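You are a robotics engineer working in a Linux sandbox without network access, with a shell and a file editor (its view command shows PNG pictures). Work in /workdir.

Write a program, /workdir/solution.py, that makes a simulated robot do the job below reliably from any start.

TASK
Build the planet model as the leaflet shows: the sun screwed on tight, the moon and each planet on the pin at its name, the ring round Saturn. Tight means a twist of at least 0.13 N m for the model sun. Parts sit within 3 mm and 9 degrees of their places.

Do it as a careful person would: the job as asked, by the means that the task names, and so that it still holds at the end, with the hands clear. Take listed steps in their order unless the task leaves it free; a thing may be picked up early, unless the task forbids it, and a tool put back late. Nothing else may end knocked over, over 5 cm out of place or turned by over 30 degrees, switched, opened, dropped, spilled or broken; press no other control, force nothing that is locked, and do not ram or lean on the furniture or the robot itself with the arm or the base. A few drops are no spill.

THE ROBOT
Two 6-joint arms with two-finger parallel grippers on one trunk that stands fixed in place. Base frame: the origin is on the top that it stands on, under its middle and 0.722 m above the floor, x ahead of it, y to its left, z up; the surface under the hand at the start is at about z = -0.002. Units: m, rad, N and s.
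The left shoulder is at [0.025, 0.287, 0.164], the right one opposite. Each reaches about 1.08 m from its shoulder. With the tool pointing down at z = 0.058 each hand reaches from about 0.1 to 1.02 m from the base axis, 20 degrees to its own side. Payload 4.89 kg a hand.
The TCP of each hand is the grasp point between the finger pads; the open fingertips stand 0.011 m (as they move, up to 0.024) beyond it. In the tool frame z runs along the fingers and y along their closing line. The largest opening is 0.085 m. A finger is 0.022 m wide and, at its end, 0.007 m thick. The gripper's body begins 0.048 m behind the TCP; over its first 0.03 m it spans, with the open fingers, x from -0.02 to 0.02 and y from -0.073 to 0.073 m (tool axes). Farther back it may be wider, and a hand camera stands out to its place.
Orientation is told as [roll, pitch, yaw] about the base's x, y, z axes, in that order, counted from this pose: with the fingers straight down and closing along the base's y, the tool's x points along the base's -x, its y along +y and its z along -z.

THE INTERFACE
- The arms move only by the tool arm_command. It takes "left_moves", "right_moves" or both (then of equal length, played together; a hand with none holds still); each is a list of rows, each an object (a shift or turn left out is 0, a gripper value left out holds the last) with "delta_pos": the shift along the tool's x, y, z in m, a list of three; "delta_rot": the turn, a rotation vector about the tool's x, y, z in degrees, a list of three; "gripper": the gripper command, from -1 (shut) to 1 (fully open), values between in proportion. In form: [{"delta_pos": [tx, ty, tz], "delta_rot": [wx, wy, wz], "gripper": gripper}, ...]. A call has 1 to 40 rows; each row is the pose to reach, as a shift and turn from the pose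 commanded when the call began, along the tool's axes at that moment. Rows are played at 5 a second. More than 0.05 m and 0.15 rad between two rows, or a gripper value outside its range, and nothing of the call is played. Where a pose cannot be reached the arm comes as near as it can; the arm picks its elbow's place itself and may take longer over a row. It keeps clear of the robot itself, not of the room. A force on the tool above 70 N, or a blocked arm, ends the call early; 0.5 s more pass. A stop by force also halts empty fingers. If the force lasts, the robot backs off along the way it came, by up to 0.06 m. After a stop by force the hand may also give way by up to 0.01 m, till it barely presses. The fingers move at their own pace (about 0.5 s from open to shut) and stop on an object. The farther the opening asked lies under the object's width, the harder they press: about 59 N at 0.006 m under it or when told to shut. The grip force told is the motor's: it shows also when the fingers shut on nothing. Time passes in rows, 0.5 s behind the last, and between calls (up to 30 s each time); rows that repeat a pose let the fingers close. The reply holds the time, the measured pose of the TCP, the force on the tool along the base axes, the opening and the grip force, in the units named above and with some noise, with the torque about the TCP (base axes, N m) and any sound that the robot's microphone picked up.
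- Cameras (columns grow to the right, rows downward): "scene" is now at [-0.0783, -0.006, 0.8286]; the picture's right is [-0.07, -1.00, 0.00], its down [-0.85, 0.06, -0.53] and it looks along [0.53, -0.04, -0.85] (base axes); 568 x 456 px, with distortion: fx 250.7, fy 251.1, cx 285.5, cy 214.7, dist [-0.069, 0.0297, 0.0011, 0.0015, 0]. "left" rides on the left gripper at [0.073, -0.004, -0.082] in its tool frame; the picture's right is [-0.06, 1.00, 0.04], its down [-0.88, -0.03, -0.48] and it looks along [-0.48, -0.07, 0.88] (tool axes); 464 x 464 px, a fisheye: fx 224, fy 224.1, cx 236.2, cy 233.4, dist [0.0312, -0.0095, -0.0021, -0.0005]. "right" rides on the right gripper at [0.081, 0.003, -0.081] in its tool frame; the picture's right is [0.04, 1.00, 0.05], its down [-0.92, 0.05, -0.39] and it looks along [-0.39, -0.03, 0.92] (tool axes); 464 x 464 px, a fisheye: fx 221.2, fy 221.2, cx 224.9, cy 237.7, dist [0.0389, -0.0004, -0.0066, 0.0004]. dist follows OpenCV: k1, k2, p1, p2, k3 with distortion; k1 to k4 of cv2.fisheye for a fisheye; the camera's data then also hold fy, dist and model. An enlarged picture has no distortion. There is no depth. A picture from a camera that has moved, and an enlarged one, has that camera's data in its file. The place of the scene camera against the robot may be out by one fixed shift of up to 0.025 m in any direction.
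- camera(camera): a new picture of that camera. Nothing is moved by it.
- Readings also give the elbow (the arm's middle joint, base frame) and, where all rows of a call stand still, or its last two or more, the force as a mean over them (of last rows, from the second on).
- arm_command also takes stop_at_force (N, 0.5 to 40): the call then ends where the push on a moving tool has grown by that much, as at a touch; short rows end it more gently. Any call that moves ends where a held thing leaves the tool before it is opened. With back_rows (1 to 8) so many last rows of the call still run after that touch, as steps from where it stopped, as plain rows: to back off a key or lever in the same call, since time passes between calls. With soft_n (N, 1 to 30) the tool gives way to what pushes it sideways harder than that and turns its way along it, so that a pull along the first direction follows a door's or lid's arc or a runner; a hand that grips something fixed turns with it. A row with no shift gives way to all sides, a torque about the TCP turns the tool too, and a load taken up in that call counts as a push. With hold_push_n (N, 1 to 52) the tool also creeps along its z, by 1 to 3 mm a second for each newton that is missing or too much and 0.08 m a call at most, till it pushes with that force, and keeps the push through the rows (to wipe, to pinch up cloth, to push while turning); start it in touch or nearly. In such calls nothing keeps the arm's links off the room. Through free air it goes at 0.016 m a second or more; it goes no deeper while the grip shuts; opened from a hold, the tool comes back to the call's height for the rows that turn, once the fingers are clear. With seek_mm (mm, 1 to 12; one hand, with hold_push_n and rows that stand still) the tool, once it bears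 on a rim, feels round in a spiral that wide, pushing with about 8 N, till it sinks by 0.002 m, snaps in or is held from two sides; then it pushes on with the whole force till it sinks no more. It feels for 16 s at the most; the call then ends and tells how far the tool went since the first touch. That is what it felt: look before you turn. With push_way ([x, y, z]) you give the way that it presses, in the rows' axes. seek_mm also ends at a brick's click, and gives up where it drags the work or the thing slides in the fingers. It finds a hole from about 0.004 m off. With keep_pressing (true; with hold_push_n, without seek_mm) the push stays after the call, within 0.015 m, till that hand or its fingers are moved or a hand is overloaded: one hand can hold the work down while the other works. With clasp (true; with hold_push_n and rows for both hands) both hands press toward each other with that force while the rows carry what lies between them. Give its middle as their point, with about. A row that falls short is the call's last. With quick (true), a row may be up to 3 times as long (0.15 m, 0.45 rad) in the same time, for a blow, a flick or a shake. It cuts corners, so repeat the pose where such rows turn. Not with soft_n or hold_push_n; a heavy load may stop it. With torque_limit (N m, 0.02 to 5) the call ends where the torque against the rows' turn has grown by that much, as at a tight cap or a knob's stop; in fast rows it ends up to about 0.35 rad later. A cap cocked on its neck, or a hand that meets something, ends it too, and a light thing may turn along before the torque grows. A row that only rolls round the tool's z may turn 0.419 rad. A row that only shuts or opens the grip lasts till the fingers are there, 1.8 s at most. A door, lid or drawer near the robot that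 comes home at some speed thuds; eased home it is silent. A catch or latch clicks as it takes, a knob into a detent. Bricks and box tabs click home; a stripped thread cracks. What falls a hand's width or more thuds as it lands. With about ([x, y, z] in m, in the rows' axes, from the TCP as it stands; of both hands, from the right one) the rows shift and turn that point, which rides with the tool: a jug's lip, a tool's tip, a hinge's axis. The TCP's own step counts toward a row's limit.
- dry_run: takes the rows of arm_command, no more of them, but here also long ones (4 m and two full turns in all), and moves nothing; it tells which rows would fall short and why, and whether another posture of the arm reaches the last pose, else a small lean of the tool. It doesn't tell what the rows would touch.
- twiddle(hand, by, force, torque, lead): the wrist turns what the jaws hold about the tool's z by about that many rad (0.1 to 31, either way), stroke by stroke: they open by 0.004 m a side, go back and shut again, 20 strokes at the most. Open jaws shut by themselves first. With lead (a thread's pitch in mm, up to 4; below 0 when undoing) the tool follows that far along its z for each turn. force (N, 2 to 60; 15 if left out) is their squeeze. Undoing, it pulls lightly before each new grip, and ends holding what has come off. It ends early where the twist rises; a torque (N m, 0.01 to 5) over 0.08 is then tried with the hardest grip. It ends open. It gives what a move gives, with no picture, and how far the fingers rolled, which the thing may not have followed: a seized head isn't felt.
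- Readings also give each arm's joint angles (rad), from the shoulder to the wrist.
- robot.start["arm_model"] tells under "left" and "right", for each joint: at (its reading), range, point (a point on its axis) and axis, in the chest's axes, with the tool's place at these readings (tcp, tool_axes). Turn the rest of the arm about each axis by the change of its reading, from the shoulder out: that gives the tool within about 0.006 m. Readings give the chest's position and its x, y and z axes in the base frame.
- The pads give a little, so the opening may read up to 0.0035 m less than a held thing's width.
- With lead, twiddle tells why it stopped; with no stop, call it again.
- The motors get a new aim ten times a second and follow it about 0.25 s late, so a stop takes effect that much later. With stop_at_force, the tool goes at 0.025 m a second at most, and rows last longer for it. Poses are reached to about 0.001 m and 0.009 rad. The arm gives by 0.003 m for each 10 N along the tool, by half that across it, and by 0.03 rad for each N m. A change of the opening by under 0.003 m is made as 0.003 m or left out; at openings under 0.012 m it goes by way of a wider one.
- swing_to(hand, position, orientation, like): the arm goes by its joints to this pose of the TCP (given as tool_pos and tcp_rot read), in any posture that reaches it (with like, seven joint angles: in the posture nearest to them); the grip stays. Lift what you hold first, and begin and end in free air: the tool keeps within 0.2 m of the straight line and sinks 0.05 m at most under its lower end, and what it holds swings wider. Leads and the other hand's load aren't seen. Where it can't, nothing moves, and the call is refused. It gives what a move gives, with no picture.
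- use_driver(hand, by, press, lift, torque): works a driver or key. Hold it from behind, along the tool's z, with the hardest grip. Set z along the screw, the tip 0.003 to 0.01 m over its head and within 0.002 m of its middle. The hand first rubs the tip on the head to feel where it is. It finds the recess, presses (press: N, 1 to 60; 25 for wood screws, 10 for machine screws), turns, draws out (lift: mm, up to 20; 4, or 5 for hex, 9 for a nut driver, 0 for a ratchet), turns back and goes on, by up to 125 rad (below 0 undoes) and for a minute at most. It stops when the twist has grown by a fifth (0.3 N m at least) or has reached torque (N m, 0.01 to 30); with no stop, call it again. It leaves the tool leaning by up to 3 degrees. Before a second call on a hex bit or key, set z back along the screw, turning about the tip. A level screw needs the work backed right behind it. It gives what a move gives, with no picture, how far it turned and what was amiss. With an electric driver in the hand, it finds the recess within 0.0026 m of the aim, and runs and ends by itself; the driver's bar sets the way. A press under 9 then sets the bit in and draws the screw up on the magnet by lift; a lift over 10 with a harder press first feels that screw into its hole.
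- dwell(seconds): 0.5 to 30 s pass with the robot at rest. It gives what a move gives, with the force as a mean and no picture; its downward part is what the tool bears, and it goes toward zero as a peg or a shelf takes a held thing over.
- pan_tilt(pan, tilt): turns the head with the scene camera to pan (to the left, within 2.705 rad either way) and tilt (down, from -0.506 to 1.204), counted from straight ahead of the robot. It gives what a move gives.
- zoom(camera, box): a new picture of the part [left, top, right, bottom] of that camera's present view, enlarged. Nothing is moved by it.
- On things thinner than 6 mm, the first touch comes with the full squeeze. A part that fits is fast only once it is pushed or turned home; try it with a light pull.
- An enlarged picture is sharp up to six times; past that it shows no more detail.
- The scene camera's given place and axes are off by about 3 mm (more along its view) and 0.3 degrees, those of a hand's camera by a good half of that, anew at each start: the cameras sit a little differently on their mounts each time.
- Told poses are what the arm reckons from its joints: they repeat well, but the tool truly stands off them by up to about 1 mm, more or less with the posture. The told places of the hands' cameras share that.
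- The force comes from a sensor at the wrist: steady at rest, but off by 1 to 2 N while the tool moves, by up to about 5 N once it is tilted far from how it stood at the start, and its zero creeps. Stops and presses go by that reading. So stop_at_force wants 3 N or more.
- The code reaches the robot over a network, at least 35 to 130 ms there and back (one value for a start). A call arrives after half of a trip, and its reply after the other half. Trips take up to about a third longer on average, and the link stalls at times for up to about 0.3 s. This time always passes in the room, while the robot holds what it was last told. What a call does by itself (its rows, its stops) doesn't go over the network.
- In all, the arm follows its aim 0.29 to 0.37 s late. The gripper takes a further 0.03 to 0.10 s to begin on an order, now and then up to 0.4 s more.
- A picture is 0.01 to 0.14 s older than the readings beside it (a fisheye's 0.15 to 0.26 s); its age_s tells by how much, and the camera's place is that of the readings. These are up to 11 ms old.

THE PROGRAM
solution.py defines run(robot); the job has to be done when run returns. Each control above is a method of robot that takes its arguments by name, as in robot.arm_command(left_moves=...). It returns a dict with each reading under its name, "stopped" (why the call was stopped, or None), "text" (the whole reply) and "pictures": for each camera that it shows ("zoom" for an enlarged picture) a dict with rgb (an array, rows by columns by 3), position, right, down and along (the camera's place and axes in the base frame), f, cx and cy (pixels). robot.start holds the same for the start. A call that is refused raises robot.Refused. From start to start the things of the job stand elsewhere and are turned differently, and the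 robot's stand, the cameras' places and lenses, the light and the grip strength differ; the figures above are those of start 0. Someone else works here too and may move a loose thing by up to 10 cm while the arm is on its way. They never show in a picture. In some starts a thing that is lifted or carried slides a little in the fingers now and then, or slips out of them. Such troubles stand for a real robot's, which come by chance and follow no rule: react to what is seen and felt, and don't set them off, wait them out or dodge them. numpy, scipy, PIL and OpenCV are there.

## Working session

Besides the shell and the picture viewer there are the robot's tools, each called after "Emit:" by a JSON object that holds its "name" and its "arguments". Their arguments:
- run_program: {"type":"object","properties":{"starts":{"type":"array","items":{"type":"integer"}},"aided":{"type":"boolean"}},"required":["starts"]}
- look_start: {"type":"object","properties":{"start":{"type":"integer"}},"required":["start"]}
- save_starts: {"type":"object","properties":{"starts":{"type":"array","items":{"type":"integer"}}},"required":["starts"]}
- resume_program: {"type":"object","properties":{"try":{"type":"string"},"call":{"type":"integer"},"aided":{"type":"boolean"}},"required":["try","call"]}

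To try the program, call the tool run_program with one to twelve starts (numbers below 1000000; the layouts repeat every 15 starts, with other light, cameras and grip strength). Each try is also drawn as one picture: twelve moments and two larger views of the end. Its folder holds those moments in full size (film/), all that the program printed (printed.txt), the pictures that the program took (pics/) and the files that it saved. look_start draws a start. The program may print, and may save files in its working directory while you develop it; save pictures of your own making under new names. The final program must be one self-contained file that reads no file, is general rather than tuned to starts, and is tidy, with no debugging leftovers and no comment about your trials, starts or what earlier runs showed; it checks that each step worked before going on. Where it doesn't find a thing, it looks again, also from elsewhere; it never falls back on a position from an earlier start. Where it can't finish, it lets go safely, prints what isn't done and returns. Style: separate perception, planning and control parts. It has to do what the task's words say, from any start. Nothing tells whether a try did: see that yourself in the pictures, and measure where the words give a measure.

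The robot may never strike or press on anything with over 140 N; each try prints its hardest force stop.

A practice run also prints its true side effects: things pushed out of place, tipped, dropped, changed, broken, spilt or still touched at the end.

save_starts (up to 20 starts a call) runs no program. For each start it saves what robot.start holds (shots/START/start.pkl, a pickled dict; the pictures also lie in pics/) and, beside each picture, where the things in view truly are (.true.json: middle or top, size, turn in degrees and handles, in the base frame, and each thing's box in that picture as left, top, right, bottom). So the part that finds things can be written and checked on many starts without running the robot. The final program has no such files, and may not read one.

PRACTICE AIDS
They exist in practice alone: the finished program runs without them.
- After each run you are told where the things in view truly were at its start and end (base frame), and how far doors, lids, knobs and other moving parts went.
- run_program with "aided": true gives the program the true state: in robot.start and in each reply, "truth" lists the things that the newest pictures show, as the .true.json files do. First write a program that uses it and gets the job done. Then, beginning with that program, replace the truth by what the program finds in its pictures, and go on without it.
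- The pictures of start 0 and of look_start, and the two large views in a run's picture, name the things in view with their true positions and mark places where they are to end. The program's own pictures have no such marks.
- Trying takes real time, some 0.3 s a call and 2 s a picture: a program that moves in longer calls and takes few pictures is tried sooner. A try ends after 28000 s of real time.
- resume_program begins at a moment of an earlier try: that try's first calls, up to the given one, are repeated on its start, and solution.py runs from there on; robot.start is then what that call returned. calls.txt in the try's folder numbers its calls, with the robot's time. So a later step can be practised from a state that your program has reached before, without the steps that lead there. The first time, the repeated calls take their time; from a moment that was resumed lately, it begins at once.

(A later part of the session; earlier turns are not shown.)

```bash
cd /workdir; cat src/g_plan.py src/h_control.py
```

```text
# ======================================================================================
# Planning
# ======================================================================================

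HOVER = 50 * MM     # from this far above, the hand looks before it goes down
UNSEATED = 18 * MM  # lifted this far, a part is clear of its pin or hole


class Reach:
    """What the left arm can reach, from the lengths of its links."""

    def __init__(self, readings):
        model = readings["arm_model"]["left"]
        joints, axes = np.array(model["point"]), np.array(model["axis"])
        self.shoulder = np.array(readings["chest position"]) + joints[0]
        self.sideways = (joints[0] - joints[5]) @ axes[1]
        self.wrist = (joints[6] - joints[5]) @ axes[5]
        self.tool = (joints[5] - model["tcp"]) @ axes[6]
        self.longest = sum(norm(np.cross(joints[end] - joints[start], axes[1]))
                           for start, end in ((1, 3), (3, 4))) - 8 * MM
        self.shortest = 0.17
        self.roll_limit = model["range"][6][1] - 0.12

    def outward(self, point):
        """The level direction in which the arm stretches when its wrist is over this point."""
        offset = (point - self.shoulder) * LEVEL
        return heading(bearing(offset) + np.arcsin(min(1.0, self.sideways / norm(offset))))

    def _wrist(self, pose):
        """Where the wrist begins, the axis about which it turns there, and the way it goes on."""
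        along = pose.axes[:, 2]
        bend = pose.pos - self.tool * along
        across = np.cross(UP, self.outward(bend))
        link = unit(np.cross(along, across))
        return bend - self.wrist * link, across, link

    def _posture(self, pose):
        """The distance from the shoulder to the forearm's end, and the wrist's roll."""
        joint, across, link = self._wrist(pose)
        stretch = norm(joint + self.sideways * across - self.shoulder)
        turned = pose.yaw - bearing(np.cross(across, UP))
        return stretch, turned + wrap(bearing(-link @ pose.axes) - turned)

    def bulk(self, pose):
        """Spheres that fill the forearm's end and the wrist, which come low when the hand leans."""
        joint, across, _ = self._wrist(pose)
        return spheres(np.linspace(joint, joint + self.sideways * across, 4), 65 * MM)

    def unwound(self, pose):
        """The same pose, with its yaw counted so that the wrist does not pass its stop."""
        roll = self._posture(pose)[1]
        return replace(pose, yaw=pose.yaw + wrap(roll) - roll)

    def allows(self, pose):
        stretch, roll = self._posture(pose)
        return self.shortest < stretch < self.longest and abs(wrap(roll)) < self.roll_limit

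    def nearest(self, pose):
        """The pose, drawn in or pushed out as far as is needed to reach it."""
        for _ in range(4):
            stretch = self._posture(pose)[0]
            if self.shortest <= stretch <= self.longest:
                break
            missing = np.clip(stretch, self.shortest, self.longest) - stretch
            pose = pose.moved(1.1 * missing * self.outward(pose.pos))
        return pose


@dataclass
class Scene:
    """Where the things of the job are."""
    base: Base
    board: Slab
    parts: list
    racks: dict = field(default_factory=dict)

    def move_base(self, base):
        """Take the base's new place, with all that is mounted on it."""
        for part in self.parts:
            if part.mounted:
                part.centre = base.to_room(self.base.to_slab(part.centre))
        self.base = base

    def under(self, part):
        """The parts on which this one is to be mounted."""
        return [other for other in self.parts[:self.parts.index(part)] if other.site == part.site]

    def seat(self, part):
        """Where the part's centre belongs."""
        bottom = self.base.site(part.site, POST_HEIGHT if part.site in POST_SITES else -HOLE_DEPTH)
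        rise = sum(other.form.foot + other.form.shelf for other in self.under(part))
        return bottom + (rise + part.form.foot) * UP

    def at_seat(self, part):
        """Whether the part is on its pin or in its hole, if not yet home."""
        offset = part.centre - self.seat(part)
        return norm(offset * LEVEL) < 2.5 * MM and abs(offset[2]) < part.form.engagement

    def bulks(self, but=None):
        """For each part whose place is known, the spheres that fill it."""
        return [part.bulk() for part in self.parts if part.centre is not None and part is not but]

    def obstacles(self, but=None, spot=None):
        """Spheres that fill the parts, racks and posts, but for a part and what stands at a spot."""
        posts = [spheres([self.base.site(name, height) for height in (7 * MM, 14 * MM, 22 * MM)],
                         SUN_POST_RADIUS if name == "sun" else 5 * MM) for name in POST_SITES]
        return np.vstack([bulk for bulk in (*posts, *self.racks.values(), *self.bulks(but))
                          if spot is None or norm(bulk[:, :2].mean(0) - spot[:2]) > 6 * MM])

    def ground(self, points, margin=0.0):
        """The height of the base, board or table under points, with edges moved out by a margin."""
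        return np.select([self.base.beyond(points) < margin, self.board.beyond(points) < margin],
                         [self.base.centre[2], self.board.centre[2]],
                         self.board.centre[2] - self.base.scale * BOARD_HEIGHT)

    def floor(self, points):
        """The height below which the hand must not go.

        It rises round the board, as the leaflet does, but only behind a part that has rolled off.
        """
        beyond = self.board.beyond(points)
        for part in self.parts:
            if part.centre is not None and part.centre[2] < self.board.centre[2] + part.form.radius:
                strayed = self.board.beyond(part.centre) + 0.6 * part.form.radius
                beyond = beyond - max(strayed, 0) * (norm((points - part.centre) * LEVEL) < 0.16)
        return self.ground(points, 6 * MM) + np.clip(1.9 * beyond, 0, 0.28)

    def _rack_holes(self):
        """The mouths of the holes in which the rods were found."""
        return [bulk[:, :3].mean(0) * LEVEL + (self.board.centre + rod.form.rack + rod.form.sunk) * UP
                for rod, bulk in self.racks.items() if isinstance(rod.form, Rod)]

    def open_spots(self, centre, span, step):
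        """Spots on the ground and on the rods' racks, clear of all parts whose place is known."""
        spots = grid(centre, span, step)
        spots[:, 2] = self.ground(spots, 4 * MM)
        spots = np.vstack([spots[self.ground(spots, -4 * MM) == spots[:, 2]],
                           *(grid(hole, 27 * MM, step) for hole in self._rack_holes())])
        for bulk in self.bulks():
            spots = spots[gaps(spheres(spots + 10 * MM * UP, 3 * MM), bulk).min(1) > 0]
        return spots

    def may_be(self, part):
        """Whether the part can be where it seems to be: above ground, and not where its like is."""
        likes = [other for other in self.parts if other.centre is not None
                 and other.site != part.site and 0.75 < other.form.radius / part.form.radius < 1.33]
        return (part.middle[2] > self.ground(part.middle) and all(
            gaps(part.bulk(), other.bulk()).min() > -part.form.radius for other in likes))

    def nests(self):
        """The mouths of the empty holes for rods, in which a ball lies still at any tilt."""
        mouths = [self.base.site(name) for name in HOLE_SITES] + self._rack_holes()
        taken = gaps(spheres(mouths, HOLE_RADIUS), np.vstack(self.bulks())).min(1) < 0
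        return np.array(mouths)[~taken]

    def free_spot(self, part):
        """A place on the board near the base, with room all round for setting the part down."""
        spots = grid(self.base.centre, 0.25, 5 * MM)
        room = np.min([gaps(spheres(spots, 0), self.obstacles(part), LEVEL).min(1),
                       self.base.beyond(spots), -self.board.beyond(spots)], 0)
        spot = spots[np.argmax(np.minimum(room, 45 * MM) - 0.05 * norm(spots - self.base.centre))]
        return spot * LEVEL + self.board.centre * UP


def tilted(pos, yaw, tilt, roll=0.0):
    """A pose tipped about the closing line so as to lift the camera, and rolled across that."""
    return Pose(pos, yaw, tilt * heading(yaw + np.pi / 2) + roll * heading(yaw))


@dataclass(frozen=True)
class Hold:
    """A part, with its centre and axis in the frame of the tool that holds it."""
    part: Part
    centre: np.ndarray
    axis: np.ndarray

    @classmethod
    def of(cls, pose, part):
        """The hold that closing the jaws gives; they bring the part to their middle."""
        return cls(part, pose.to_tool(part.centre) * (1, 0, 1), part.axis @ pose.axes)

    @cached_property
    def bulk(self):
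        return self.part.form.bulk(self.centre, self.axis)

    def righted(self, yaw, centre, short=0.0):
        """The pose with the part's centre there and its axis upright, or by an angle short of it."""
        righting = turn_between(Pose(centre, yaw).axes @ self.axis, UP)
        lean = unit(righting) * max(0.0, norm(righting) - short)
        return Pose(centre, yaw, lean).placing(self.centre, centre)


class Planner:
    """Chooses poses and ways that the arm reaches and that keep the hand clear of everything."""
    JAW_GAP = 11 * MM       # by which the open jaws are wider than the part
    AMPLE = 7 * MM          # more clearance than this is hardly better
    SCANT = 1 * MM          # less clearance than this will not do
    YAWS = np.radians(np.arange(0, 360, 7.5))
    TILTS = np.radians(np.arange(-45, 55, 3))
    ROLLS = np.radians(np.arange(-21, 22, 7))

    def __init__(self, reach, scene, lens):
        self.reach, self.scene, self.lens = reach, scene, lens
        self._hand = lru_cache(1)(lambda width: HandSweep(width, self.JAW_GAP, lens))

    def above(self, pose, rise=HOVER):
        return self.reach.nearest(pose.moved(rise * UP))

    def _ease(self, room):
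        return min(room, self.AMPLE) + 0.03 * min(room, 3 * self.AMPLE)

    def _clearance(self, pose, hold, obstacles, wanted):
        """The ease that the hand and its load have on rising from this pose; 0 if below wanted."""
        def rooms():
            yield hand.distance(pose.to_tool(obstacles[:, :3])) - obstacles[:, 3]
            corners = pose.to_room(hand.corners)
            yield 2 * (corners[:, 2] - self.scene.floor(corners) + MM)
            yield np.float64([self.reach.allows(pose.moved(rise * UP)) for rise in (0, UNSEATED)])
            wrist = self.reach.bulk(pose)
            yield np.c_[gaps(wrist, obstacles), wrist[:, 2] - wrist[:, 3] - self.scene.base.centre[2]]
            load = np.c_[pose.to_room(hold.bulk[:, :3]), hold.bulk[:, 3]]
            beside = gaps(load, obstacles, LEVEL).min(0) < 2 * self.SCANT
            for rise in np.arange(12, 100, 12) * MM:
                local = self.above(pose, rise).to_tool(obstacles[:, :3])
                yield hand.distance(local) - obstacles[:, 3]
                if rise > UNSEATED:
                    yield gaps(hold.bulk, np.c_[local, obstacles[:, 3]])[:, ~beside]

        hand, ease = self._hand(hold.part.form.width), np.inf
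        for room in rooms():
            ease = min(ease, self._ease(room.min()))
            if ease <= max(wanted, self.SCANT):
                return 0.0
        return ease

    def _grasps(self, part):
        """Poses in which the pads meet the part, with their drawbacks, the least first.

        A good grasp comes along the part's axis and has the part deep in the middle of the pads.
        """
        form = part.form
        grips = [(side * (PAD_WIDTH / 2 - depth), depth)
                 for depth in (6 * MM, min(4 * MM, form.foot)) for side in (-1, 0, 1)]
        grips = np.array([(0, 10 * MM), *grips])
        turns = np.array(list(product(bearing(part.axis) + self.YAWS, self.TILTS, self.ROLLS)))
        leans = Rotation.from_rotvec(turns[:, ::-1] * LEVEL)
        axis = (Rotation.from_rotvec(turns[:, :1] * UP) * leans).inv().apply(part.axis)
        askew = 6 * slant(axis) + 3 * slant(axis) ** 2 + 0.5 * norm(turns[:, 1:]) + (turns[:, 1] < 0)
        if type(form) is not Ball:
            askew[abs(axis[:, 1]) > 0.07] = np.inf
        shallow = 0.15 * (10 - grips[:, 1] / MM) ** 2 + 0.2 * abs(grips[:, 0]) / MM
        drawbacks = (askew[:, None] + shallow) * MM
        for row, column in zip(*np.unravel_index(np.argsort(drawbacks, None), drawbacks.shape)):
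            if np.isfinite(drawbacks[row, column]):
                aside, depth = grips[column]
                point = np.array([aside, 0, fingertip_reach(form.width) - depth])
                pose = tilted(part.centre, *turns[row]).placing(point, part.centre)
                if self.reach.allows(pose.moved(UNSEATED * UP)):
                    yield pose, drawbacks[row, column]
                else:
                    drawbacks[row] = np.inf

    def grasp(self, part):
        """The pose in which to close the fingers on the part, with the part in sight from above."""
        obstacles, merit, best = self.scene.obstacles(part, part.centre), -np.inf, None
        for pose, drawback in self._grasps(part):
            if self._ease(np.inf) - drawback < merit:
                break
            ease = self._clearance(pose, Hold.of(pose, part), obstacles, merit + drawback)
            if ease:
                sight = np.linspace(part.centre, self.above(pose).to_room(self.lens), 40)[4:]
                if (norm(sight[:, None] - obstacles[:, :3]) > obstacles[:, 3] + 3 * MM).all():
                    merit, best = ease - drawback, pose
        if best is None:
            raise Trouble(f"the hand cannot get at {part.name}")
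        return self.reach.unwound(best)

    def setting(self, hold, start, centre, short=0.0):
        """The pose with the held part's centre there and its axis upright, or short of that.

        None if the hand has no room for it.
        """
        obstacles, merit, best = self.scene.obstacles(hold.part, centre), -np.inf, None
        for yaw in start.yaw + self.YAWS:
            pose = self.reach.unwound(hold.righted(yaw, centre, short))
            drawback = 0.2 * MM * abs(pose.yaw - start.yaw)
            ease = norm(pose.lean) < 1 and self._clearance(pose, hold, obstacles, merit + drawback)
            if ease:
                merit, best = ease - drawback, pose
        return best

    def parking(self, hold, start, spots):
        """The pose in which to leave the held part at one of the spots, as upright as may be."""
        shorts = np.radians(np.arange(0, 181, 10))
        for fall, short, spot in product(np.array([0, 3, 8]) * MM, shorts, spots):
            height = hold.part.form.height(turn((short, 0, 0)) @ UP)
            pose = self.setting(hold, start, spot + (height + fall) * UP, short)
            if pose:
                return pose
        raise Trouble(f"the hand has no room to set {hold.part.name} down")

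    def headroom(self, pose, hand, hold=None):
        """How much higher than need be the hand and its load pass over what is below them."""
        points = pose.to_room(np.vstack(hand.blocks))
        obstacles = self.scene.obstacles(hold and hold.part)
        if hold:
            points = np.r_[points, pose.to_room(hold.bulk[:, :3]) - hold.bulk[:, 3:] * UP]
        near = norm(points[:, None, :2] - obstacles[:, :2]) < obstacles[:, 3] + 35 * MM
        tops = np.where(near, obstacles[:, 2] + obstacles[:, 3], -np.inf).max(1)
        return (points[:, 2] - np.maximum(tops, self.scene.floor(points))).min() - 12 * MM

    def way(self, start, goal, hand, hold):
        """Poses up from the start, over everything and down to the goal."""
        height = max(min(start.pos[2], goal.pos[2]),
                     *(pose.pos[2] - self.headroom(pose, hand, hold)
                       for pose in start.steps_to(goal, 0.02)))
        over = [pose.moved(max(0.0, height - pose.pos[2]) * UP) for pose in (start, goal)]
        poses = (start.steps_to(over[0], 0.02) + over[0].steps_to(over[1], 0.02 if hold else 0.035)
                 + over[1].steps_to(goal, 0.02))
        return [self.reach.nearest(pose) for pose in poses]


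# ======================================================================================
# Control
# ======================================================================================

class Arm:
    """Moves one arm and keeps its newest readings."""

    def __init__(self, robot, side):
        self.robot, self.side, self.readings = robot, side, robot.start

    def _read(self, name):
        return np.array(self.readings[f"{self.side}_{name}"])

    @property
    def pose(self):
        axes = Rotation.from_euler("xyz", self._read("tcp_rot")).as_matrix() @ FINGERS_DOWN
        joints = self._read("joint angles")
        return Pose.of(self._read("tool_pos"), axes, yaw_near=joints[6] - joints[0])

    @property
    def opening(self):
        return float(self._read("gripper_width"))

    @property
    def force(self):
        return self._read("contact_force")

    @property
    def twist(self):
        """The torque against a clockwise turn, as seen from above."""
        return self._read("ft_torque")[2]

    def _play(self, rows, **options):
        try:
            self.readings = self.robot.arm_command(**{f"{self.side}_moves": rows}, **options)
        except self.robot.Refused as refusal:
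            raise Trouble(f"a move was refused: {refusal}") from refusal
        return self.readings["stopped"]

    def follow(self, poses, **options):
        """Go through the poses; returns why the arm stopped early, if it did."""
        for first in range(0, len(poses), 40):
            start = self.pose
            rows = [{"delta_pos": start.to_tool(pose.pos).tolist(),
                     "delta_rot": np.degrees(rotation_vector(start.axes.T @ pose.axes)).tolist()}
                    for pose in poses[first:first + 40]]
            if self._play(rows, **options):
                break
        return self.readings["stopped"]

    def go(self, *goals, stride=0.04, **options):
        """Go straight from goal to goal; returns why the arm stopped early, if it did."""
        legs = zip([self.pose, *goals], goals)
        return self.follow([pose for start, goal in legs for pose in start.steps_to(goal, stride)],
                           **options)

    def settle(self, goal):
        """Close the last small gap to a goal."""
        for _ in range(3):
            if norm((self.pose.pos - goal.pos) * (1, 1, 0.5)) > 0.7 * MM:
                self.go(goal, stride=5 * MM)

    def press_down(self, force, seconds, **options):
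        """Push straight down with that force; options may have the tool feel round for a hole."""
        return self._play([{}] * int(5 * seconds), hold_push_n=force,
                          push_way=(-UP @ self.pose.axes).tolist(), **options)

    def set_opening(self, opening):
        self._play([{"gripper": float(np.clip(2 * opening / FULL_OPENING - 1, -1, 1))}])

    def rest(self, seconds=0.5):
        self.readings = self.robot.dwell(seconds=seconds)


class Eye:
    """Takes enlarged pictures with the camera of one hand."""

    def __init__(self, robot, arm):
        self.robot, self.arm = robot, arm
        self.fisheye = robot.camera(camera=arm.side)["pictures"][arm.side]
        lens = Lens.of(self.fisheye)
        self.place = arm.pose.to_tool(lens.pos)
        self.axes = arm.pose.axes.T @ lens.axes
        self.mount_error = np.zeros(6)

    def covers(self, pose, target):
        """Whether the target is well within the picture when the hand has this pose."""
        return slant(unit(pose.to_tool(target) - self.place) @ self.axes) < 0.5

    def _box_round(self, target, radius):
        """The part of the fisheye picture that shows a sphere."""
        local = (self.arm.pose.to_tool(target) - self.place) @ self.axes
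        rim = Contour.circle(local, radius, unit(local), 16).points
        rim[:, 2] = np.maximum(rim[:, 2], 0.4 * norm(rim))
        data = self.fisheye
        matrix = np.array([[data["f"], 0, data["cx"]], [0, data["fy"], data["cy"]], [0, 0, 1]])
        pixels = cv2.fisheye.distortPoints((rim[:, :2] / rim[:, 2:])[None], matrix,
                                           np.array(data["dist"], float))[0]
        pixels = np.clip(pixels, 0, data["rgb"].shape[1::-1])
        return [*pixels.min(0).tolist(), *pixels.max(0).tolist()]

    def look(self, target, radius, hiding=(), base=None):
        """A view of a sphere round the target; some bulks and the base may be in the way."""
        self.arm.rest()
        try:
            reply = self.robot.zoom(camera=self.arm.side, box=self._box_round(target, radius))
        except self.robot.Refused as refusal:
            raise Trouble(f"a picture was refused: {refusal}") from refusal
        picture = reply["pictures"]["zoom"]
        return View(picture["rgb"], Lens.of(picture).remounted(self.mount_error), self.arm.pose,
                    HandShape(self.arm.opening, self.place),
                    [sphere for bulk in hiding for sphere in bulk
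                     if norm(sphere[:3] - target) > sphere[3]], base)


class Rig:
    """The working arm with its camera, what it holds, and what is known of the scene."""
    PARKED = Pose(np.array([0.2, -0.18, 0.48]), 0.0)
    WATCHING = tilted(np.array([0.36, -0.06, 0.4]), 0.7, -1.0)
    CLEAR_HEIGHT = 0.36

    def __init__(self, robot):
        self.arm, self.idle_arm = Arm(robot, "left"), Arm(robot, "right")
        self.eye, self.idle_eye = Eye(robot, self.arm), Eye(robot, self.idle_arm)
        self.reach = Reach(robot.start)
        self.scene = self.planner = self.hold = None

    @property
    def hand(self):
        return HandShape(self.arm.opening, self.eye.place)

    def gets_over(self, spot):
        """Whether the hand can work over this spot, clear of the trunk and of the other arm."""
        return (self.reach.allows(Pose(spot, 0.0)) and spot[0] > 0.17
                and norm((spot - self.PARKED.pos) * LEVEL) > 0.22)

    def raise_arms(self):
        for arm in (self.idle_arm, self.arm):
            arm.go(arm.pose.moved(max(0.0, self.CLEAR_HEIGHT - arm.pose.pos[2]) * UP))
        self.idle_arm.go(self.PARKED)

    def travel(self, goal):
        """Go to a pose through free air."""
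        if self.planner:
            stopped = self.arm.follow(self.planner.way(self.arm.pose, goal, self.hand, self.hold))
        else:
            stopped = self.arm.go(goal)
        if stopped or norm(self.arm.pose.pos - goal.pos) > 8 * MM:
            raise Trouble(f"the arm did not get to its goal ({stopped})")
```

```bash
cd /workdir; cat src/a_head.py src/b_kit.py src/c_hand.py
```

```text
"""Builds the planet model that the leaflet shows.

The left arm does the work and looks with its own camera. The right arm is drawn back, since its
upper arm would push the leaflet if it reached out. For far parts the left hand leans outward.

Layout of this file: geometry, the kit, the hand, perception, planning, control, the job.
"""
from dataclasses import astuple, dataclass, field, replace
from functools import cached_property, lru_cache
from itertools import product

import cv2
import numpy as np
from scipy.ndimage import gaussian_filter1d, map_coordinates
from scipy.spatial.transform import Rotation

# ======================================================================================
# Geometry
# ======================================================================================

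MM = 1e-3
UP = np.array([0.0, 0.0, 1.0])
LEVEL = np.array([1.0, 1.0, 0.0])
FINGERS_DOWN = np.diag([-1.0, 1.0, -1.0])


class Trouble(Exception):
    """A step did not go as it should."""


def norm(vectors):
    return np.linalg.norm(vectors, axis=-1)


def unit(vectors):
    return vectors / np.maximum(norm(vectors), 1e-12)[..., None]


def wrap(angle):
    return (angle + np.pi) % (2 * np.pi) - np.pi


def heading(angle):
    """Level unit vector(s) at that angle from the x axis."""
    return np.stack([np.cos(angle), np.sin(angle), np.zeros_like(angle, float)], -1)


def bearing(vector):
    return np.arctan2(vector[1], vector[0])


def turn(rotation_vector):
    return cv2.Rodrigues(np.asarray(rotation_vector, float))[0]


def rotation_vector(matrix):
    return Rotation.from_matrix(matrix).as_rotvec()


def turn_between(start, end):
    """Rotation vector of the shortest turn from one unit vector to another."""
    across = np.cross(start, end)
    return unit(across) * np.arctan2(norm(across), start @ end)


def slant(axis):
    """The angle between unit vector(s) and the upright."""
    return np.arccos(np.clip(axis[..., 2], -1, 1))


def spheres(centres, radius):
    """Spheres as rows of x, y, z and radius."""
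    return np.c_[centres, np.full(len(centres), radius)]


def gaps(some, others, along=(1, 1, 1)):
    """The table of gaps between some spheres and others, measured along the chosen axes."""
    return norm((some[:, None, :3] - others[:, :3]) * along) - some[:, 3:] - others[:, 3]


def grid(centre, span, step):
    """Points of a level square grid that lie within span of the centre."""
    ticks = step * np.arange(-int(span / step), int(span / step) + 1)
    offsets = np.stack(np.meshgrid(ticks, ticks, [0.0]), -1).reshape(-1, 3)
    return centre + offsets[norm(offsets) <= span]


def directions(count):
    """Unit vectors spread evenly over the sphere."""
    heights = np.linspace(1, -1, count)[:, None]
    return np.sqrt(1 - heights ** 2) * heading(2.4 * np.arange(count)) + heights * UP


@dataclass(frozen=True)
class Pose:
    """A pose of the TCP: fingers down, turned by yaw, then tipped by the rotation vector lean."""
    pos: np.ndarray
    yaw: float
    lean: np.ndarray = field(default_factory=lambda: np.zeros(3))

    @classmethod
    def of(cls, pos, axes, yaw_near=0.0):
        lean = turn_between(-UP, axes[:, 2])
        yaw = bearing(-turn(-lean) @ axes[:, 0])
        return cls(np.asarray(pos, float), yaw_near + wrap(yaw - yaw_near), lean)

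    @cached_property
    def axes(self):
        return turn(self.lean) @ turn(self.yaw * UP) @ FINGERS_DOWN

    def moved(self, shift):
        return replace(self, pos=self.pos + shift)

    def to_room(self, points):
        return self.pos + points @ self.axes.T

    def to_tool(self, points):
        return (points - self.pos) @ self.axes

    def placing(self, tool_point, room_point):
        """The pose with these axes that puts a point of the tool at a point of the room."""
        return self.moved(room_point - self.to_room(tool_point))

    def steps_to(self, goal, stride, swing=0.13):
        """Poses on the straight way to the goal, at most stride and swing apart."""
        turning = abs(goal.yaw - self.yaw) + norm(goal.lean - self.lean)
        count = int(max(norm(goal.pos - self.pos) / stride, turning / swing)) + 1
        return [Pose(self.pos + share * (goal.pos - self.pos),
                     self.yaw + share * (goal.yaw - self.yaw),
                     self.lean + share * (goal.lean - self.lean))
                for share in np.arange(1, count + 1) / count]


@dataclass(frozen=True)
class Slab:
    """A level rectangle: the top of the board or of the model's base."""
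    centre: np.ndarray
    yaw: float
    size: np.ndarray

    def to_room(self, points):
        return self.centre + np.asarray(points) @ turn(self.yaw * UP).T

    def to_slab(self, points):
        return (points - self.centre) @ turn(self.yaw * UP)

    def beyond(self, points):
        """How far points lie outside the rectangle, seen from above; below zero inside it."""
        return (np.abs(self.to_slab(points)[..., :2]) - self.size / 2).max(-1)

    def hides(self, points, eye):
        depth = self.centre[2] - points[..., 2:]
        crossings = points + (eye - points) * depth / (eye[2] - points[..., 2:])
        return (depth[..., 0] > 3 * MM) & (self.beyond(crossings) < 0)


@dataclass(frozen=True)
class Contour:
    """Points on the edges of a thing, the edges' directions, and which of the points can be seen.

    Those marked as drawn lie on a thin bright line instead of a step. Leading array axes count
    places at which the thing is tried.
    """
    points: np.ndarray
    tangents: np.ndarray
    shown: np.ndarray
    drawn: np.ndarray

    @classmethod
    def of(cls, points, tangents):
        everywhere = np.ones(points.shape[:-1], bool)
        return cls(points, np.broadcast_to(tangents, points.shape), everywhere, ~everywhere)

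    @classmethod
    def circle(cls, centre, radius, axis, count):
        first = unit(np.cross(axis, (0.8, 0.6, -0.1)))[..., None, :]
        second = np.cross(axis[..., None, :], first)
        angles = np.linspace(0, 2 * np.pi, count, endpoint=False)[:, None]
        spokes = np.cos(angles) * first + np.sin(angles) * second
        return cls.of(centre[..., None, :] + np.asarray(radius)[..., None, None] * spokes,
                      np.cos(angles) * second - np.sin(angles) * first)

    @classmethod
    def rim(cls, centre, radius, normal, eye, count):
        """What shows of the rim of a cylinder's end, whose face looks along the normal."""
        rim = cls.circle(centre, radius, normal, count)
        near = ((rim.points - centre[..., None, :]) * (eye - rim.points)).sum(-1) > 0
        return rim.only(near | ((eye - rim.points) @ normal > 0))

    @classmethod
    def segment(cls, start, end, count):
        return cls.of(np.linspace(start, end, count, axis=-2), unit(end - start)[..., None, :])

    @classmethod
    def sphere(cls, centre, radius, eye, count):
        sine = radius / norm(eye - centre)
        return cls.circle(centre + (eye - centre) * np.asarray(sine ** 2)[..., None],
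                          radius * np.sqrt(1 - sine ** 2), unit(eye - centre), count)

    @classmethod
    def flanks(cls, start, end, radius, eye, count):
        """The two sides of a cylinder, unless it is seen end on."""
        across = np.cross(unit(end - start), eye - start)
        side = radius * unit(across)
        flanks = (cls.segment(start + side, end + side, count // 2)
                  + cls.segment(start - side, end - side, count // 2))
        return flanks.only(np.asarray(norm(across) > 3 * radius)[..., None])

    def only(self, shown):
        return replace(self, shown=self.shown & shown)

    def behind(self, centre, radius, eye):
        """Which of the points a sphere hides from the eye."""
        sight = unit(eye - self.points)
        offset = centre[..., None, :] - self.points
        return ((offset * sight).sum(-1) > 0) & (norm(np.cross(offset, sight)) < radius)

    def __add__(self, other):
        return Contour(np.concatenate([self.points, other.points], -2),
                       np.concatenate([self.tangents, other.tangents], -2),
                       np.concatenate([self.shown, other.shown], -1),
                       np.concatenate([self.drawn, other.drawn], -1))


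# ======================================================================================
# The kit, at its nominal size; the size of the one at hand is measured on its base
# ======================================================================================

BOARD_SIZE = np.array([800, 320]) * MM
BOARD_HEIGHT = 9 * MM
BOARD_COLOUR = (95, 120, 100)
BASE_SIZE = np.array([330, 180]) * MM
BASE_HEIGHT = 20 * MM
POST_SITES = {"sun": (-123, 0), "Mercury": (-75, -45), "Venus": (-53, 48), "Earth": (-21, -30),
              "moon": (8, -68), "Mars": (3, 45)}
HOLE_SITES = {"Jupiter": (43, -40), "Saturn": (73, 45), "Uranus": (111, -45), "Neptune": (140, 30)}
SITES = {name: np.array([*site, 0]) * MM for name, site in {**POST_SITES, **HOLE_SITES}.items()}
POST_HEIGHT, POST_RADIUS, SUN_POST_RADIUS = 18 * MM, 4.4 * MM, 8 * MM
PIN_HEIGHT, PIN_RADIUS, STUD_RADIUS = 9 * MM, 2.5 * MM, 4 * MM
HOLE_DEPTH, HOLE_RADIUS = 15 * MM, 6.25 * MM
THREAD_PITCH = 1.25 * MM
WOOD = (165, 105, 48)


@dataclass(frozen=True)
class Form:
    """The shape of a part, measured from its centre: the point of its axis where it is gripped."""
    radius: float
    foot: float     # from the centre down to the underside
    rack: float     # height of the underside over the board while the part waits there
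    waist = 0.0     # from the centre up to the middle of the body

    def scaled(self, scale):
        return type(self)(*(scale * length for length in astuple(self)))

    def bared(self):
        """The shape as it shows when it stands in no hole."""
        return self

    def plain(self):
        """The shape to look for when it is not known which way the part lies."""
        return self.bared()

    def height(self, axis):
        """How high the centre lies over a level floor when the axis points this way."""
        return self.foot * abs(axis[2]) + self.radius * norm(axis * LEVEL)

    def resting_axes(self):
        """The axes with which to look for the part after a fall."""
        return [UP]

    @property
    def width(self):
        return 2 * self.radius

    @property
    def extent(self):
        """The radius that a picture from above has to cover."""
        return max(self.width / 2, 0.7 * self.foot)


@dataclass(frozen=True)
class Ball(Form):
    """A sphere with a small flat underneath, in which the hole for the pin lies."""
    engagement = PIN_HEIGHT

    def plain(self):
        return Ball(self.radius, self.radius, self.rack)

    def height(self, axis):
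        past_flat = slant(axis) - np.arccos(self.foot / self.radius)
        return self.radius * np.cos(min(past_flat, 0.0))

    def contour(self, centre, axis, eye, count):
        outline = Contour.sphere(centre, self.radius, eye, count)
        return outline.only((centre[..., None, :] - outline.points) @ axis < self.foot)

    def face(self, centre, axis, eye):
        """Points at most of which the eye sees the part's colour, whichever way it lies."""
        return Contour.sphere(centre, 0.75 * self.radius, eye, 11).points

    def bulk(self, centre, axis):
        """Spheres, as rows of x, y, z and radius, that fill the part."""
        return spheres([centre], self.width / 2)

    def rack_bulk(self, spot, along):
        """Spheres that fill what the part waits on at this spot of the board."""
        return spheres([spot + self.rack * UP], self.rack)


@dataclass(frozen=True)
class Underside(Form):
    """Of a ball, only the disc of bare wood round the mouth of its hole."""
    mouth: float

    def contour(self, centre, axis, eye, count):
        return (Contour.circle(centre - self.foot * axis, self.radius, axis, count)
                + Contour.circle(centre - self.foot * axis, self.mouth, axis, count))

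    def face(self, centre, axis, eye):
        outer, inner = np.split(self.contour(centre, axis, eye, 9).points, 2, -2)
        return (outer + inner) / 2


@dataclass(frozen=True)
class FlangedBall(Ball):
    """A ball with a ledge just under its equator, on which the ring comes to lie."""
    flange: float
    ledge: float    # from the centre down to the top of the flange, which is as thick

    @property
    def width(self):
        return 2 * self.flange

    @property
    def shelf(self):
        """From the centre up to where the next part lies."""
        return -self.ledge

    def height(self, axis):
        return max(super().height(axis),
                   self.flange * norm(axis * LEVEL) + 1.5 * self.ledge * axis[2])

    def contour(self, centre, axis, eye, count):
        dome = super().contour(centre, axis, eye, count)
        rim = (Contour.rim(centre - self.ledge * axis, self.flange, axis, eye, count)
               + Contour.rim(centre - 2 * self.ledge * axis, self.flange, -axis, eye, count))
        return (dome.only((centre[..., None, :] - dome.points) @ axis < self.ledge)
                + rim.only(~rim.behind(centre, self.radius, eye)))


@dataclass(frozen=True)
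class Rod(Form):
    """A round rod with a pin on its shoulder."""
    neck: float = 10 * MM   # from the centre up to the shoulder
    pin_radius: float = PIN_RADIUS
    pin_height: float = PIN_HEIGHT
    sunk: float = HOLE_DEPTH
    engagement = HOLE_DEPTH

    @property
    def shelf(self):
        return self.neck

    @property
    def waist(self):
        return (self.neck - self.foot) / 2

    def bared(self):
        return replace(self, sunk=0.0)

    def resting_axes(self):
        level = heading(np.radians(np.arange(0, 360, 12)))
        return [UP, *level[:15], *unit(level + 0.45 * UP)]

    def contour(self, centre, axis, eye, count):
        shoulder, end = centre + self.neck * axis, centre - (self.foot - self.sunk) * axis
        return (Contour.flanks(shoulder, end, self.radius, eye, count)
                + Contour.rim(shoulder, self.radius, axis, eye, count // 2)
                + Contour.rim(end, 0.92 * self.radius, -axis, eye, count // 3).only(not self.sunk)
                + pin_contour(shoulder, self.pin_radius, self.pin_height, axis, eye, count // 3))

    def face(self, centre, axis, eye):
        return np.linspace(centre + self.neck * axis / 2, centre - self.foot * axis / 2, 7, axis=-2)

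    def bulk(self, centre, axis):
        heights = np.linspace(self.radius / 2 - self.foot, self.neck + self.pin_height / 2, 9)
        return spheres(centre + heights[:, None] * axis, 1.1 * self.radius)

    def rack_bulk(self, spot, along):
        offsets = np.array([-9, 0, 9])[:, None] * MM * along
        return spheres(spot + offsets + 7 * MM * UP, 15 * MM)


@dataclass(frozen=True)
class Ring(Form):
    """A flat ring."""
    bore: float
    engagement = 14 * MM

    def resting_axes(self):
        return directions(80)[:14]

    def contour(self, centre, axis, eye, count):
        top = centre + self.foot * axis
        return (Contour.circle(top, self.radius, axis, count)
                + Contour.circle(top, self.bore, axis, count // 2)
                + Contour.rim(centre - self.foot * axis, self.radius, -axis, eye, count))

    def face(self, centre, axis, eye):
        return Contour.circle(centre + self.foot * axis, (self.radius + self.bore) / 2, axis,
                              11).points

    def bulk(self, centre, axis):
        middle = Contour.circle(centre, (self.radius + self.bore) / 2, axis, 16)
        return spheres(middle.points, (self.radius - self.bore) / 2)

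    def rack_bulk(self, spot, along):
        return spheres(grid(spot + self.rack / 2 * UP, self.bore, 9 * MM), self.rack)


def pin_contour(shoulder, radius, height, axis, eye, count):
    """The flanks of a pin, up to where its tip tapers."""
    return Contour.flanks(shoulder + 0.15 * height * axis, shoulder + 0.75 * height * axis, radius,
                          eye, count)


@dataclass(eq=False)
class Part:
    """A part of the model, and what is known of where it is."""
    name: str
    site: str
    form: Form
    colour: tuple
    centre: np.ndarray = None
    axis: np.ndarray = field(default_factory=lambda: UP)
    doubtful: bool = False      # it may have moved since it was last seen
    tumbled: bool = False       # it has lain loose, so its hole may point any way
    mounted: bool = False

    @property
    def screwed(self):
        return self.name == "sun"

    @property
    def middle(self):
        return self.centre + self.form.waist * self.axis

    def bulk(self):
        return self.form.bulk(self.centre, self.axis)


def kit_parts(scale):
    """The parts in the order of the leaflet's steps."""
    def ball(name, radius, foot, colour, rack=7):
        return Part(name, name, Ball(radius, foot, rack).scaled(scale * MM), colour)

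    def rod(site, foot):
        return Part(f"the rod of {site}", site, Rod(6 * MM, foot * MM, 3 * MM).scaled(scale), WOOD)

    return [ball("sun", 27, 24, (225, 165, 25), rack=0),
            ball("Mercury", 9.25, 7.75, (128, 122, 114)),
            ball("Venus", 12.5, 11, (210, 185, 135)),
            ball("Earth", 13.5, 11.9, (45, 100, 165)),
            ball("moon", 8, 5.8, (208, 202, 190)),
            ball("Mars", 11, 9.35, (200, 75, 46)),
            rod("Jupiter", 65), rod("Saturn", 65), rod("Uranus", 38), rod("Neptune", 38),
            ball("Jupiter", 23.5, 20.9, (208, 158, 100)),
            Part("Saturn", "Saturn", FlangedBall(19, 16.9, 7, 21.9, 2).scaled(scale * MM),
                 (228, 195, 120)),
            ball("Uranus", 15.5, 13.8, (128, 205, 187)),
            ball("Neptune", 15, 13.3, (86, 80, 192)),
            Part("the ring", "Saturn", Ring(28.75, 2, 8, 19.5).scaled(scale * MM), (235, 175, 70))]


class Base(Slab):
    """The top of the model's base, with its orbits, posts and holes."""

    @property
    def scale(self):
        return self.size[0] / BASE_SIZE[0]

    def site(self, name, height=0.0):
        """The point at a nominal height over the place that bears this name."""
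        return self.to_room(self.scale * (SITES[name] + height * UP))

    def contour(self, eye, taken=()):
        """What shows of the base, but for the posts and holes at the sites that are taken."""
        corners = self.to_room(np.array([(1, 1, 0), (-1, 1, 0), (-1, -1, 0), (1, -1, 0)])
                               * np.r_[self.size / 2, 0])
        pieces = [Contour.segment(start, end, 40).only(np.cross(end - start, eye - start)[2] > 0)
                  for start, end in zip(corners, np.roll(corners, -1, 0))]
        for name in SITES:
            if name not in ("sun", "moon"):
                radius = norm(self.site(name) - self.site("sun"))
                count = int(norm(SITES[name] - SITES["sun"]) / MM)
                orbit = Contour.circle(self.site("sun"), radius, UP, count)
                pieces.append(replace(orbit, drawn=orbit.shown)
                              .only(self.beyond(orbit.points) < -5 * MM))
            if name not in taken:
                pieces.append(self.site_contour(name, eye, 16))
        return sum(pieces[1:], pieces[0])

    def site_contour(self, name, eye, count):
        if name in HOLE_SITES:
            return Contour.circle(self.site(name), self.scale * HOLE_RADIUS, UP, 2 * count)
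        post, pin = (SUN_POST_RADIUS, STUD_RADIUS) if name == "sun" else (POST_RADIUS, PIN_RADIUS)
        shoulder = self.site(name, POST_HEIGHT)
        return (Contour.circle(shoulder, self.scale * post, UP, count)
                + Contour.flanks(shoulder, self.site(name), self.scale * post, eye, count)
                + pin_contour(shoulder, self.scale * pin, self.scale * PIN_HEIGHT, UP, eye,
                              count // 2))


# ======================================================================================
# The hand
# ======================================================================================

FULL_OPENING = 85 * MM
PAD_WIDTH = 22 * MM


def fingertip_reach(opening):
    """How far the fingertips stand beyond the TCP; they swing out as the jaws close."""
    link, spread = 57.5 * MM, 37 * MM - (FULL_OPENING - opening) / 2
    return np.sqrt(link ** 2 - spread ** 2) - 33 * MM


class HandShape:
    """The gripper and its camera at one opening, as convex prisms along the tool's x."""

    def __init__(self, opening, lens):
        self.opening = opening
        pad, tip = opening / 2 / MM, fingertip_reach(opening) / MM
        knuckle_y = np.interp(pad, [0, 10, 25, 42.5], [60, 64, 68, 70])
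        knuckle_z = np.interp(pad, [0, 10, 25, 42.5], [-64, -69, -77, -88])
        finger = [(pad, tip), (pad + 7.5, tip), (pad + 14, tip - 5), (pad + 14, tip - 38),
                  (pad, tip - 38)]
        inner_link = [(pad, tip - 42), (pad + 7, tip - 37), (pad + 14, tip - 42), (20, -82),
                      (6, -80)]
        outer_link = [(pad + 7, tip - 35), (pad + 16, tip - 36), (pad + 32, tip - 47),
                      (knuckle_y, knuckle_z + 3), (knuckle_y, knuckle_z - 7), (30, -90)]
        prisms = [(-width, width, np.array(outline) * (side, 1)) for side in (-1, 1)
                  for width, outline in ((11, finger), (19.5, inner_link), (14.5, outer_link))]
        x, y, z = lens / MM
        boxes = [(-20, 20, -22, 22, -90, -50),
                 (-20, 20, -43, 43, -250, -74),
                 (-31, 31, -31, 31, -250, -86),
                 (-39, 39, -22, 22, -250, -86),
                 (-55, 55, -55, 55, -300, -190),
                 (-55, -30, -19, 19, -122, -80),
                 (x - 17, x + 24, y - 18, y + 18, z - 36, z + 4),
                 (30, x, y - 9, y + 9, z - 45, z - 5)]
        prisms += [(x0, x1, np.array([(y0, z0), (y1, z0), (y1, z1), (y0, z1)]))
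                   for x0, x1, y0, y1, z0, z1 in boxes]
        self.prisms = [(x0 * MM, x1 * MM, cv2.convexHull(np.float32(outline))[:, 0] * MM)
                       for x0, x1, outline in prisms]
        self.blocks = [np.array([(x, *corner) for x in (x0, x1) for corner in outline])
                       for x0, x1, outline in self.prisms]
        self.in_sight = [np.maximum(corners, (-1, -1, -0.1)) for corners in self.blocks[:8]]


class HandSweep:
    """The space that the hand takes up while its jaws open from a width by a gap."""
    CELL = 2 * MM
    LOW, HIGH = np.array([-84, -100, -200]) * MM, np.array([134, 100, 54]) * MM

    def __init__(self, width, gap, lens):
        shapes = [HandShape(opening, lens) for opening in (width, width + gap)]
        self.prisms = shapes[0].prisms + shapes[1].prisms
        self.corners = np.unique(np.vstack(shapes[0].blocks + shapes[1].blocks), axis=0)

    @cached_property
    def _distances(self):
        x, y, z = (np.float32(np.arange(low, high + MM, self.CELL))
                   for low, high in zip(self.LOW, self.HIGH))
        section = np.stack(np.meshgrid(y, z, indexing="ij"), -1)
        nearest = np.float32(np.inf)
        for x0, x1, outline in self.prisms:
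            sides = np.roll(outline, -1, 0) - outline
            offsets = section[..., None, :] - outline
            share = np.clip((offsets * sides).sum(-1) / (sides * sides).sum(-1), 0, 1)
            outside = (sides[:, 0] * offsets[..., 1] < sides[:, 1] * offsets[..., 0]).any(-1)
            across = outside * norm(offsets - share[..., None] * sides).min(-1)
            along = x - np.clip(x, x0, x1)
            nearest = np.minimum(nearest, across ** 2 + along[:, None, None] ** 2)
        return np.sqrt(nearest)

    def distance(self, points):
        """How far points, given in the tool's frame, are from the hand."""
        within = np.clip(points, self.LOW, self.HIGH)
        cells = (within - self.LOW) / self.CELL
        return np.hypot(map_coordinates(self._distances, cells.T, order=1, mode="nearest"),
                        norm(points - within))
```

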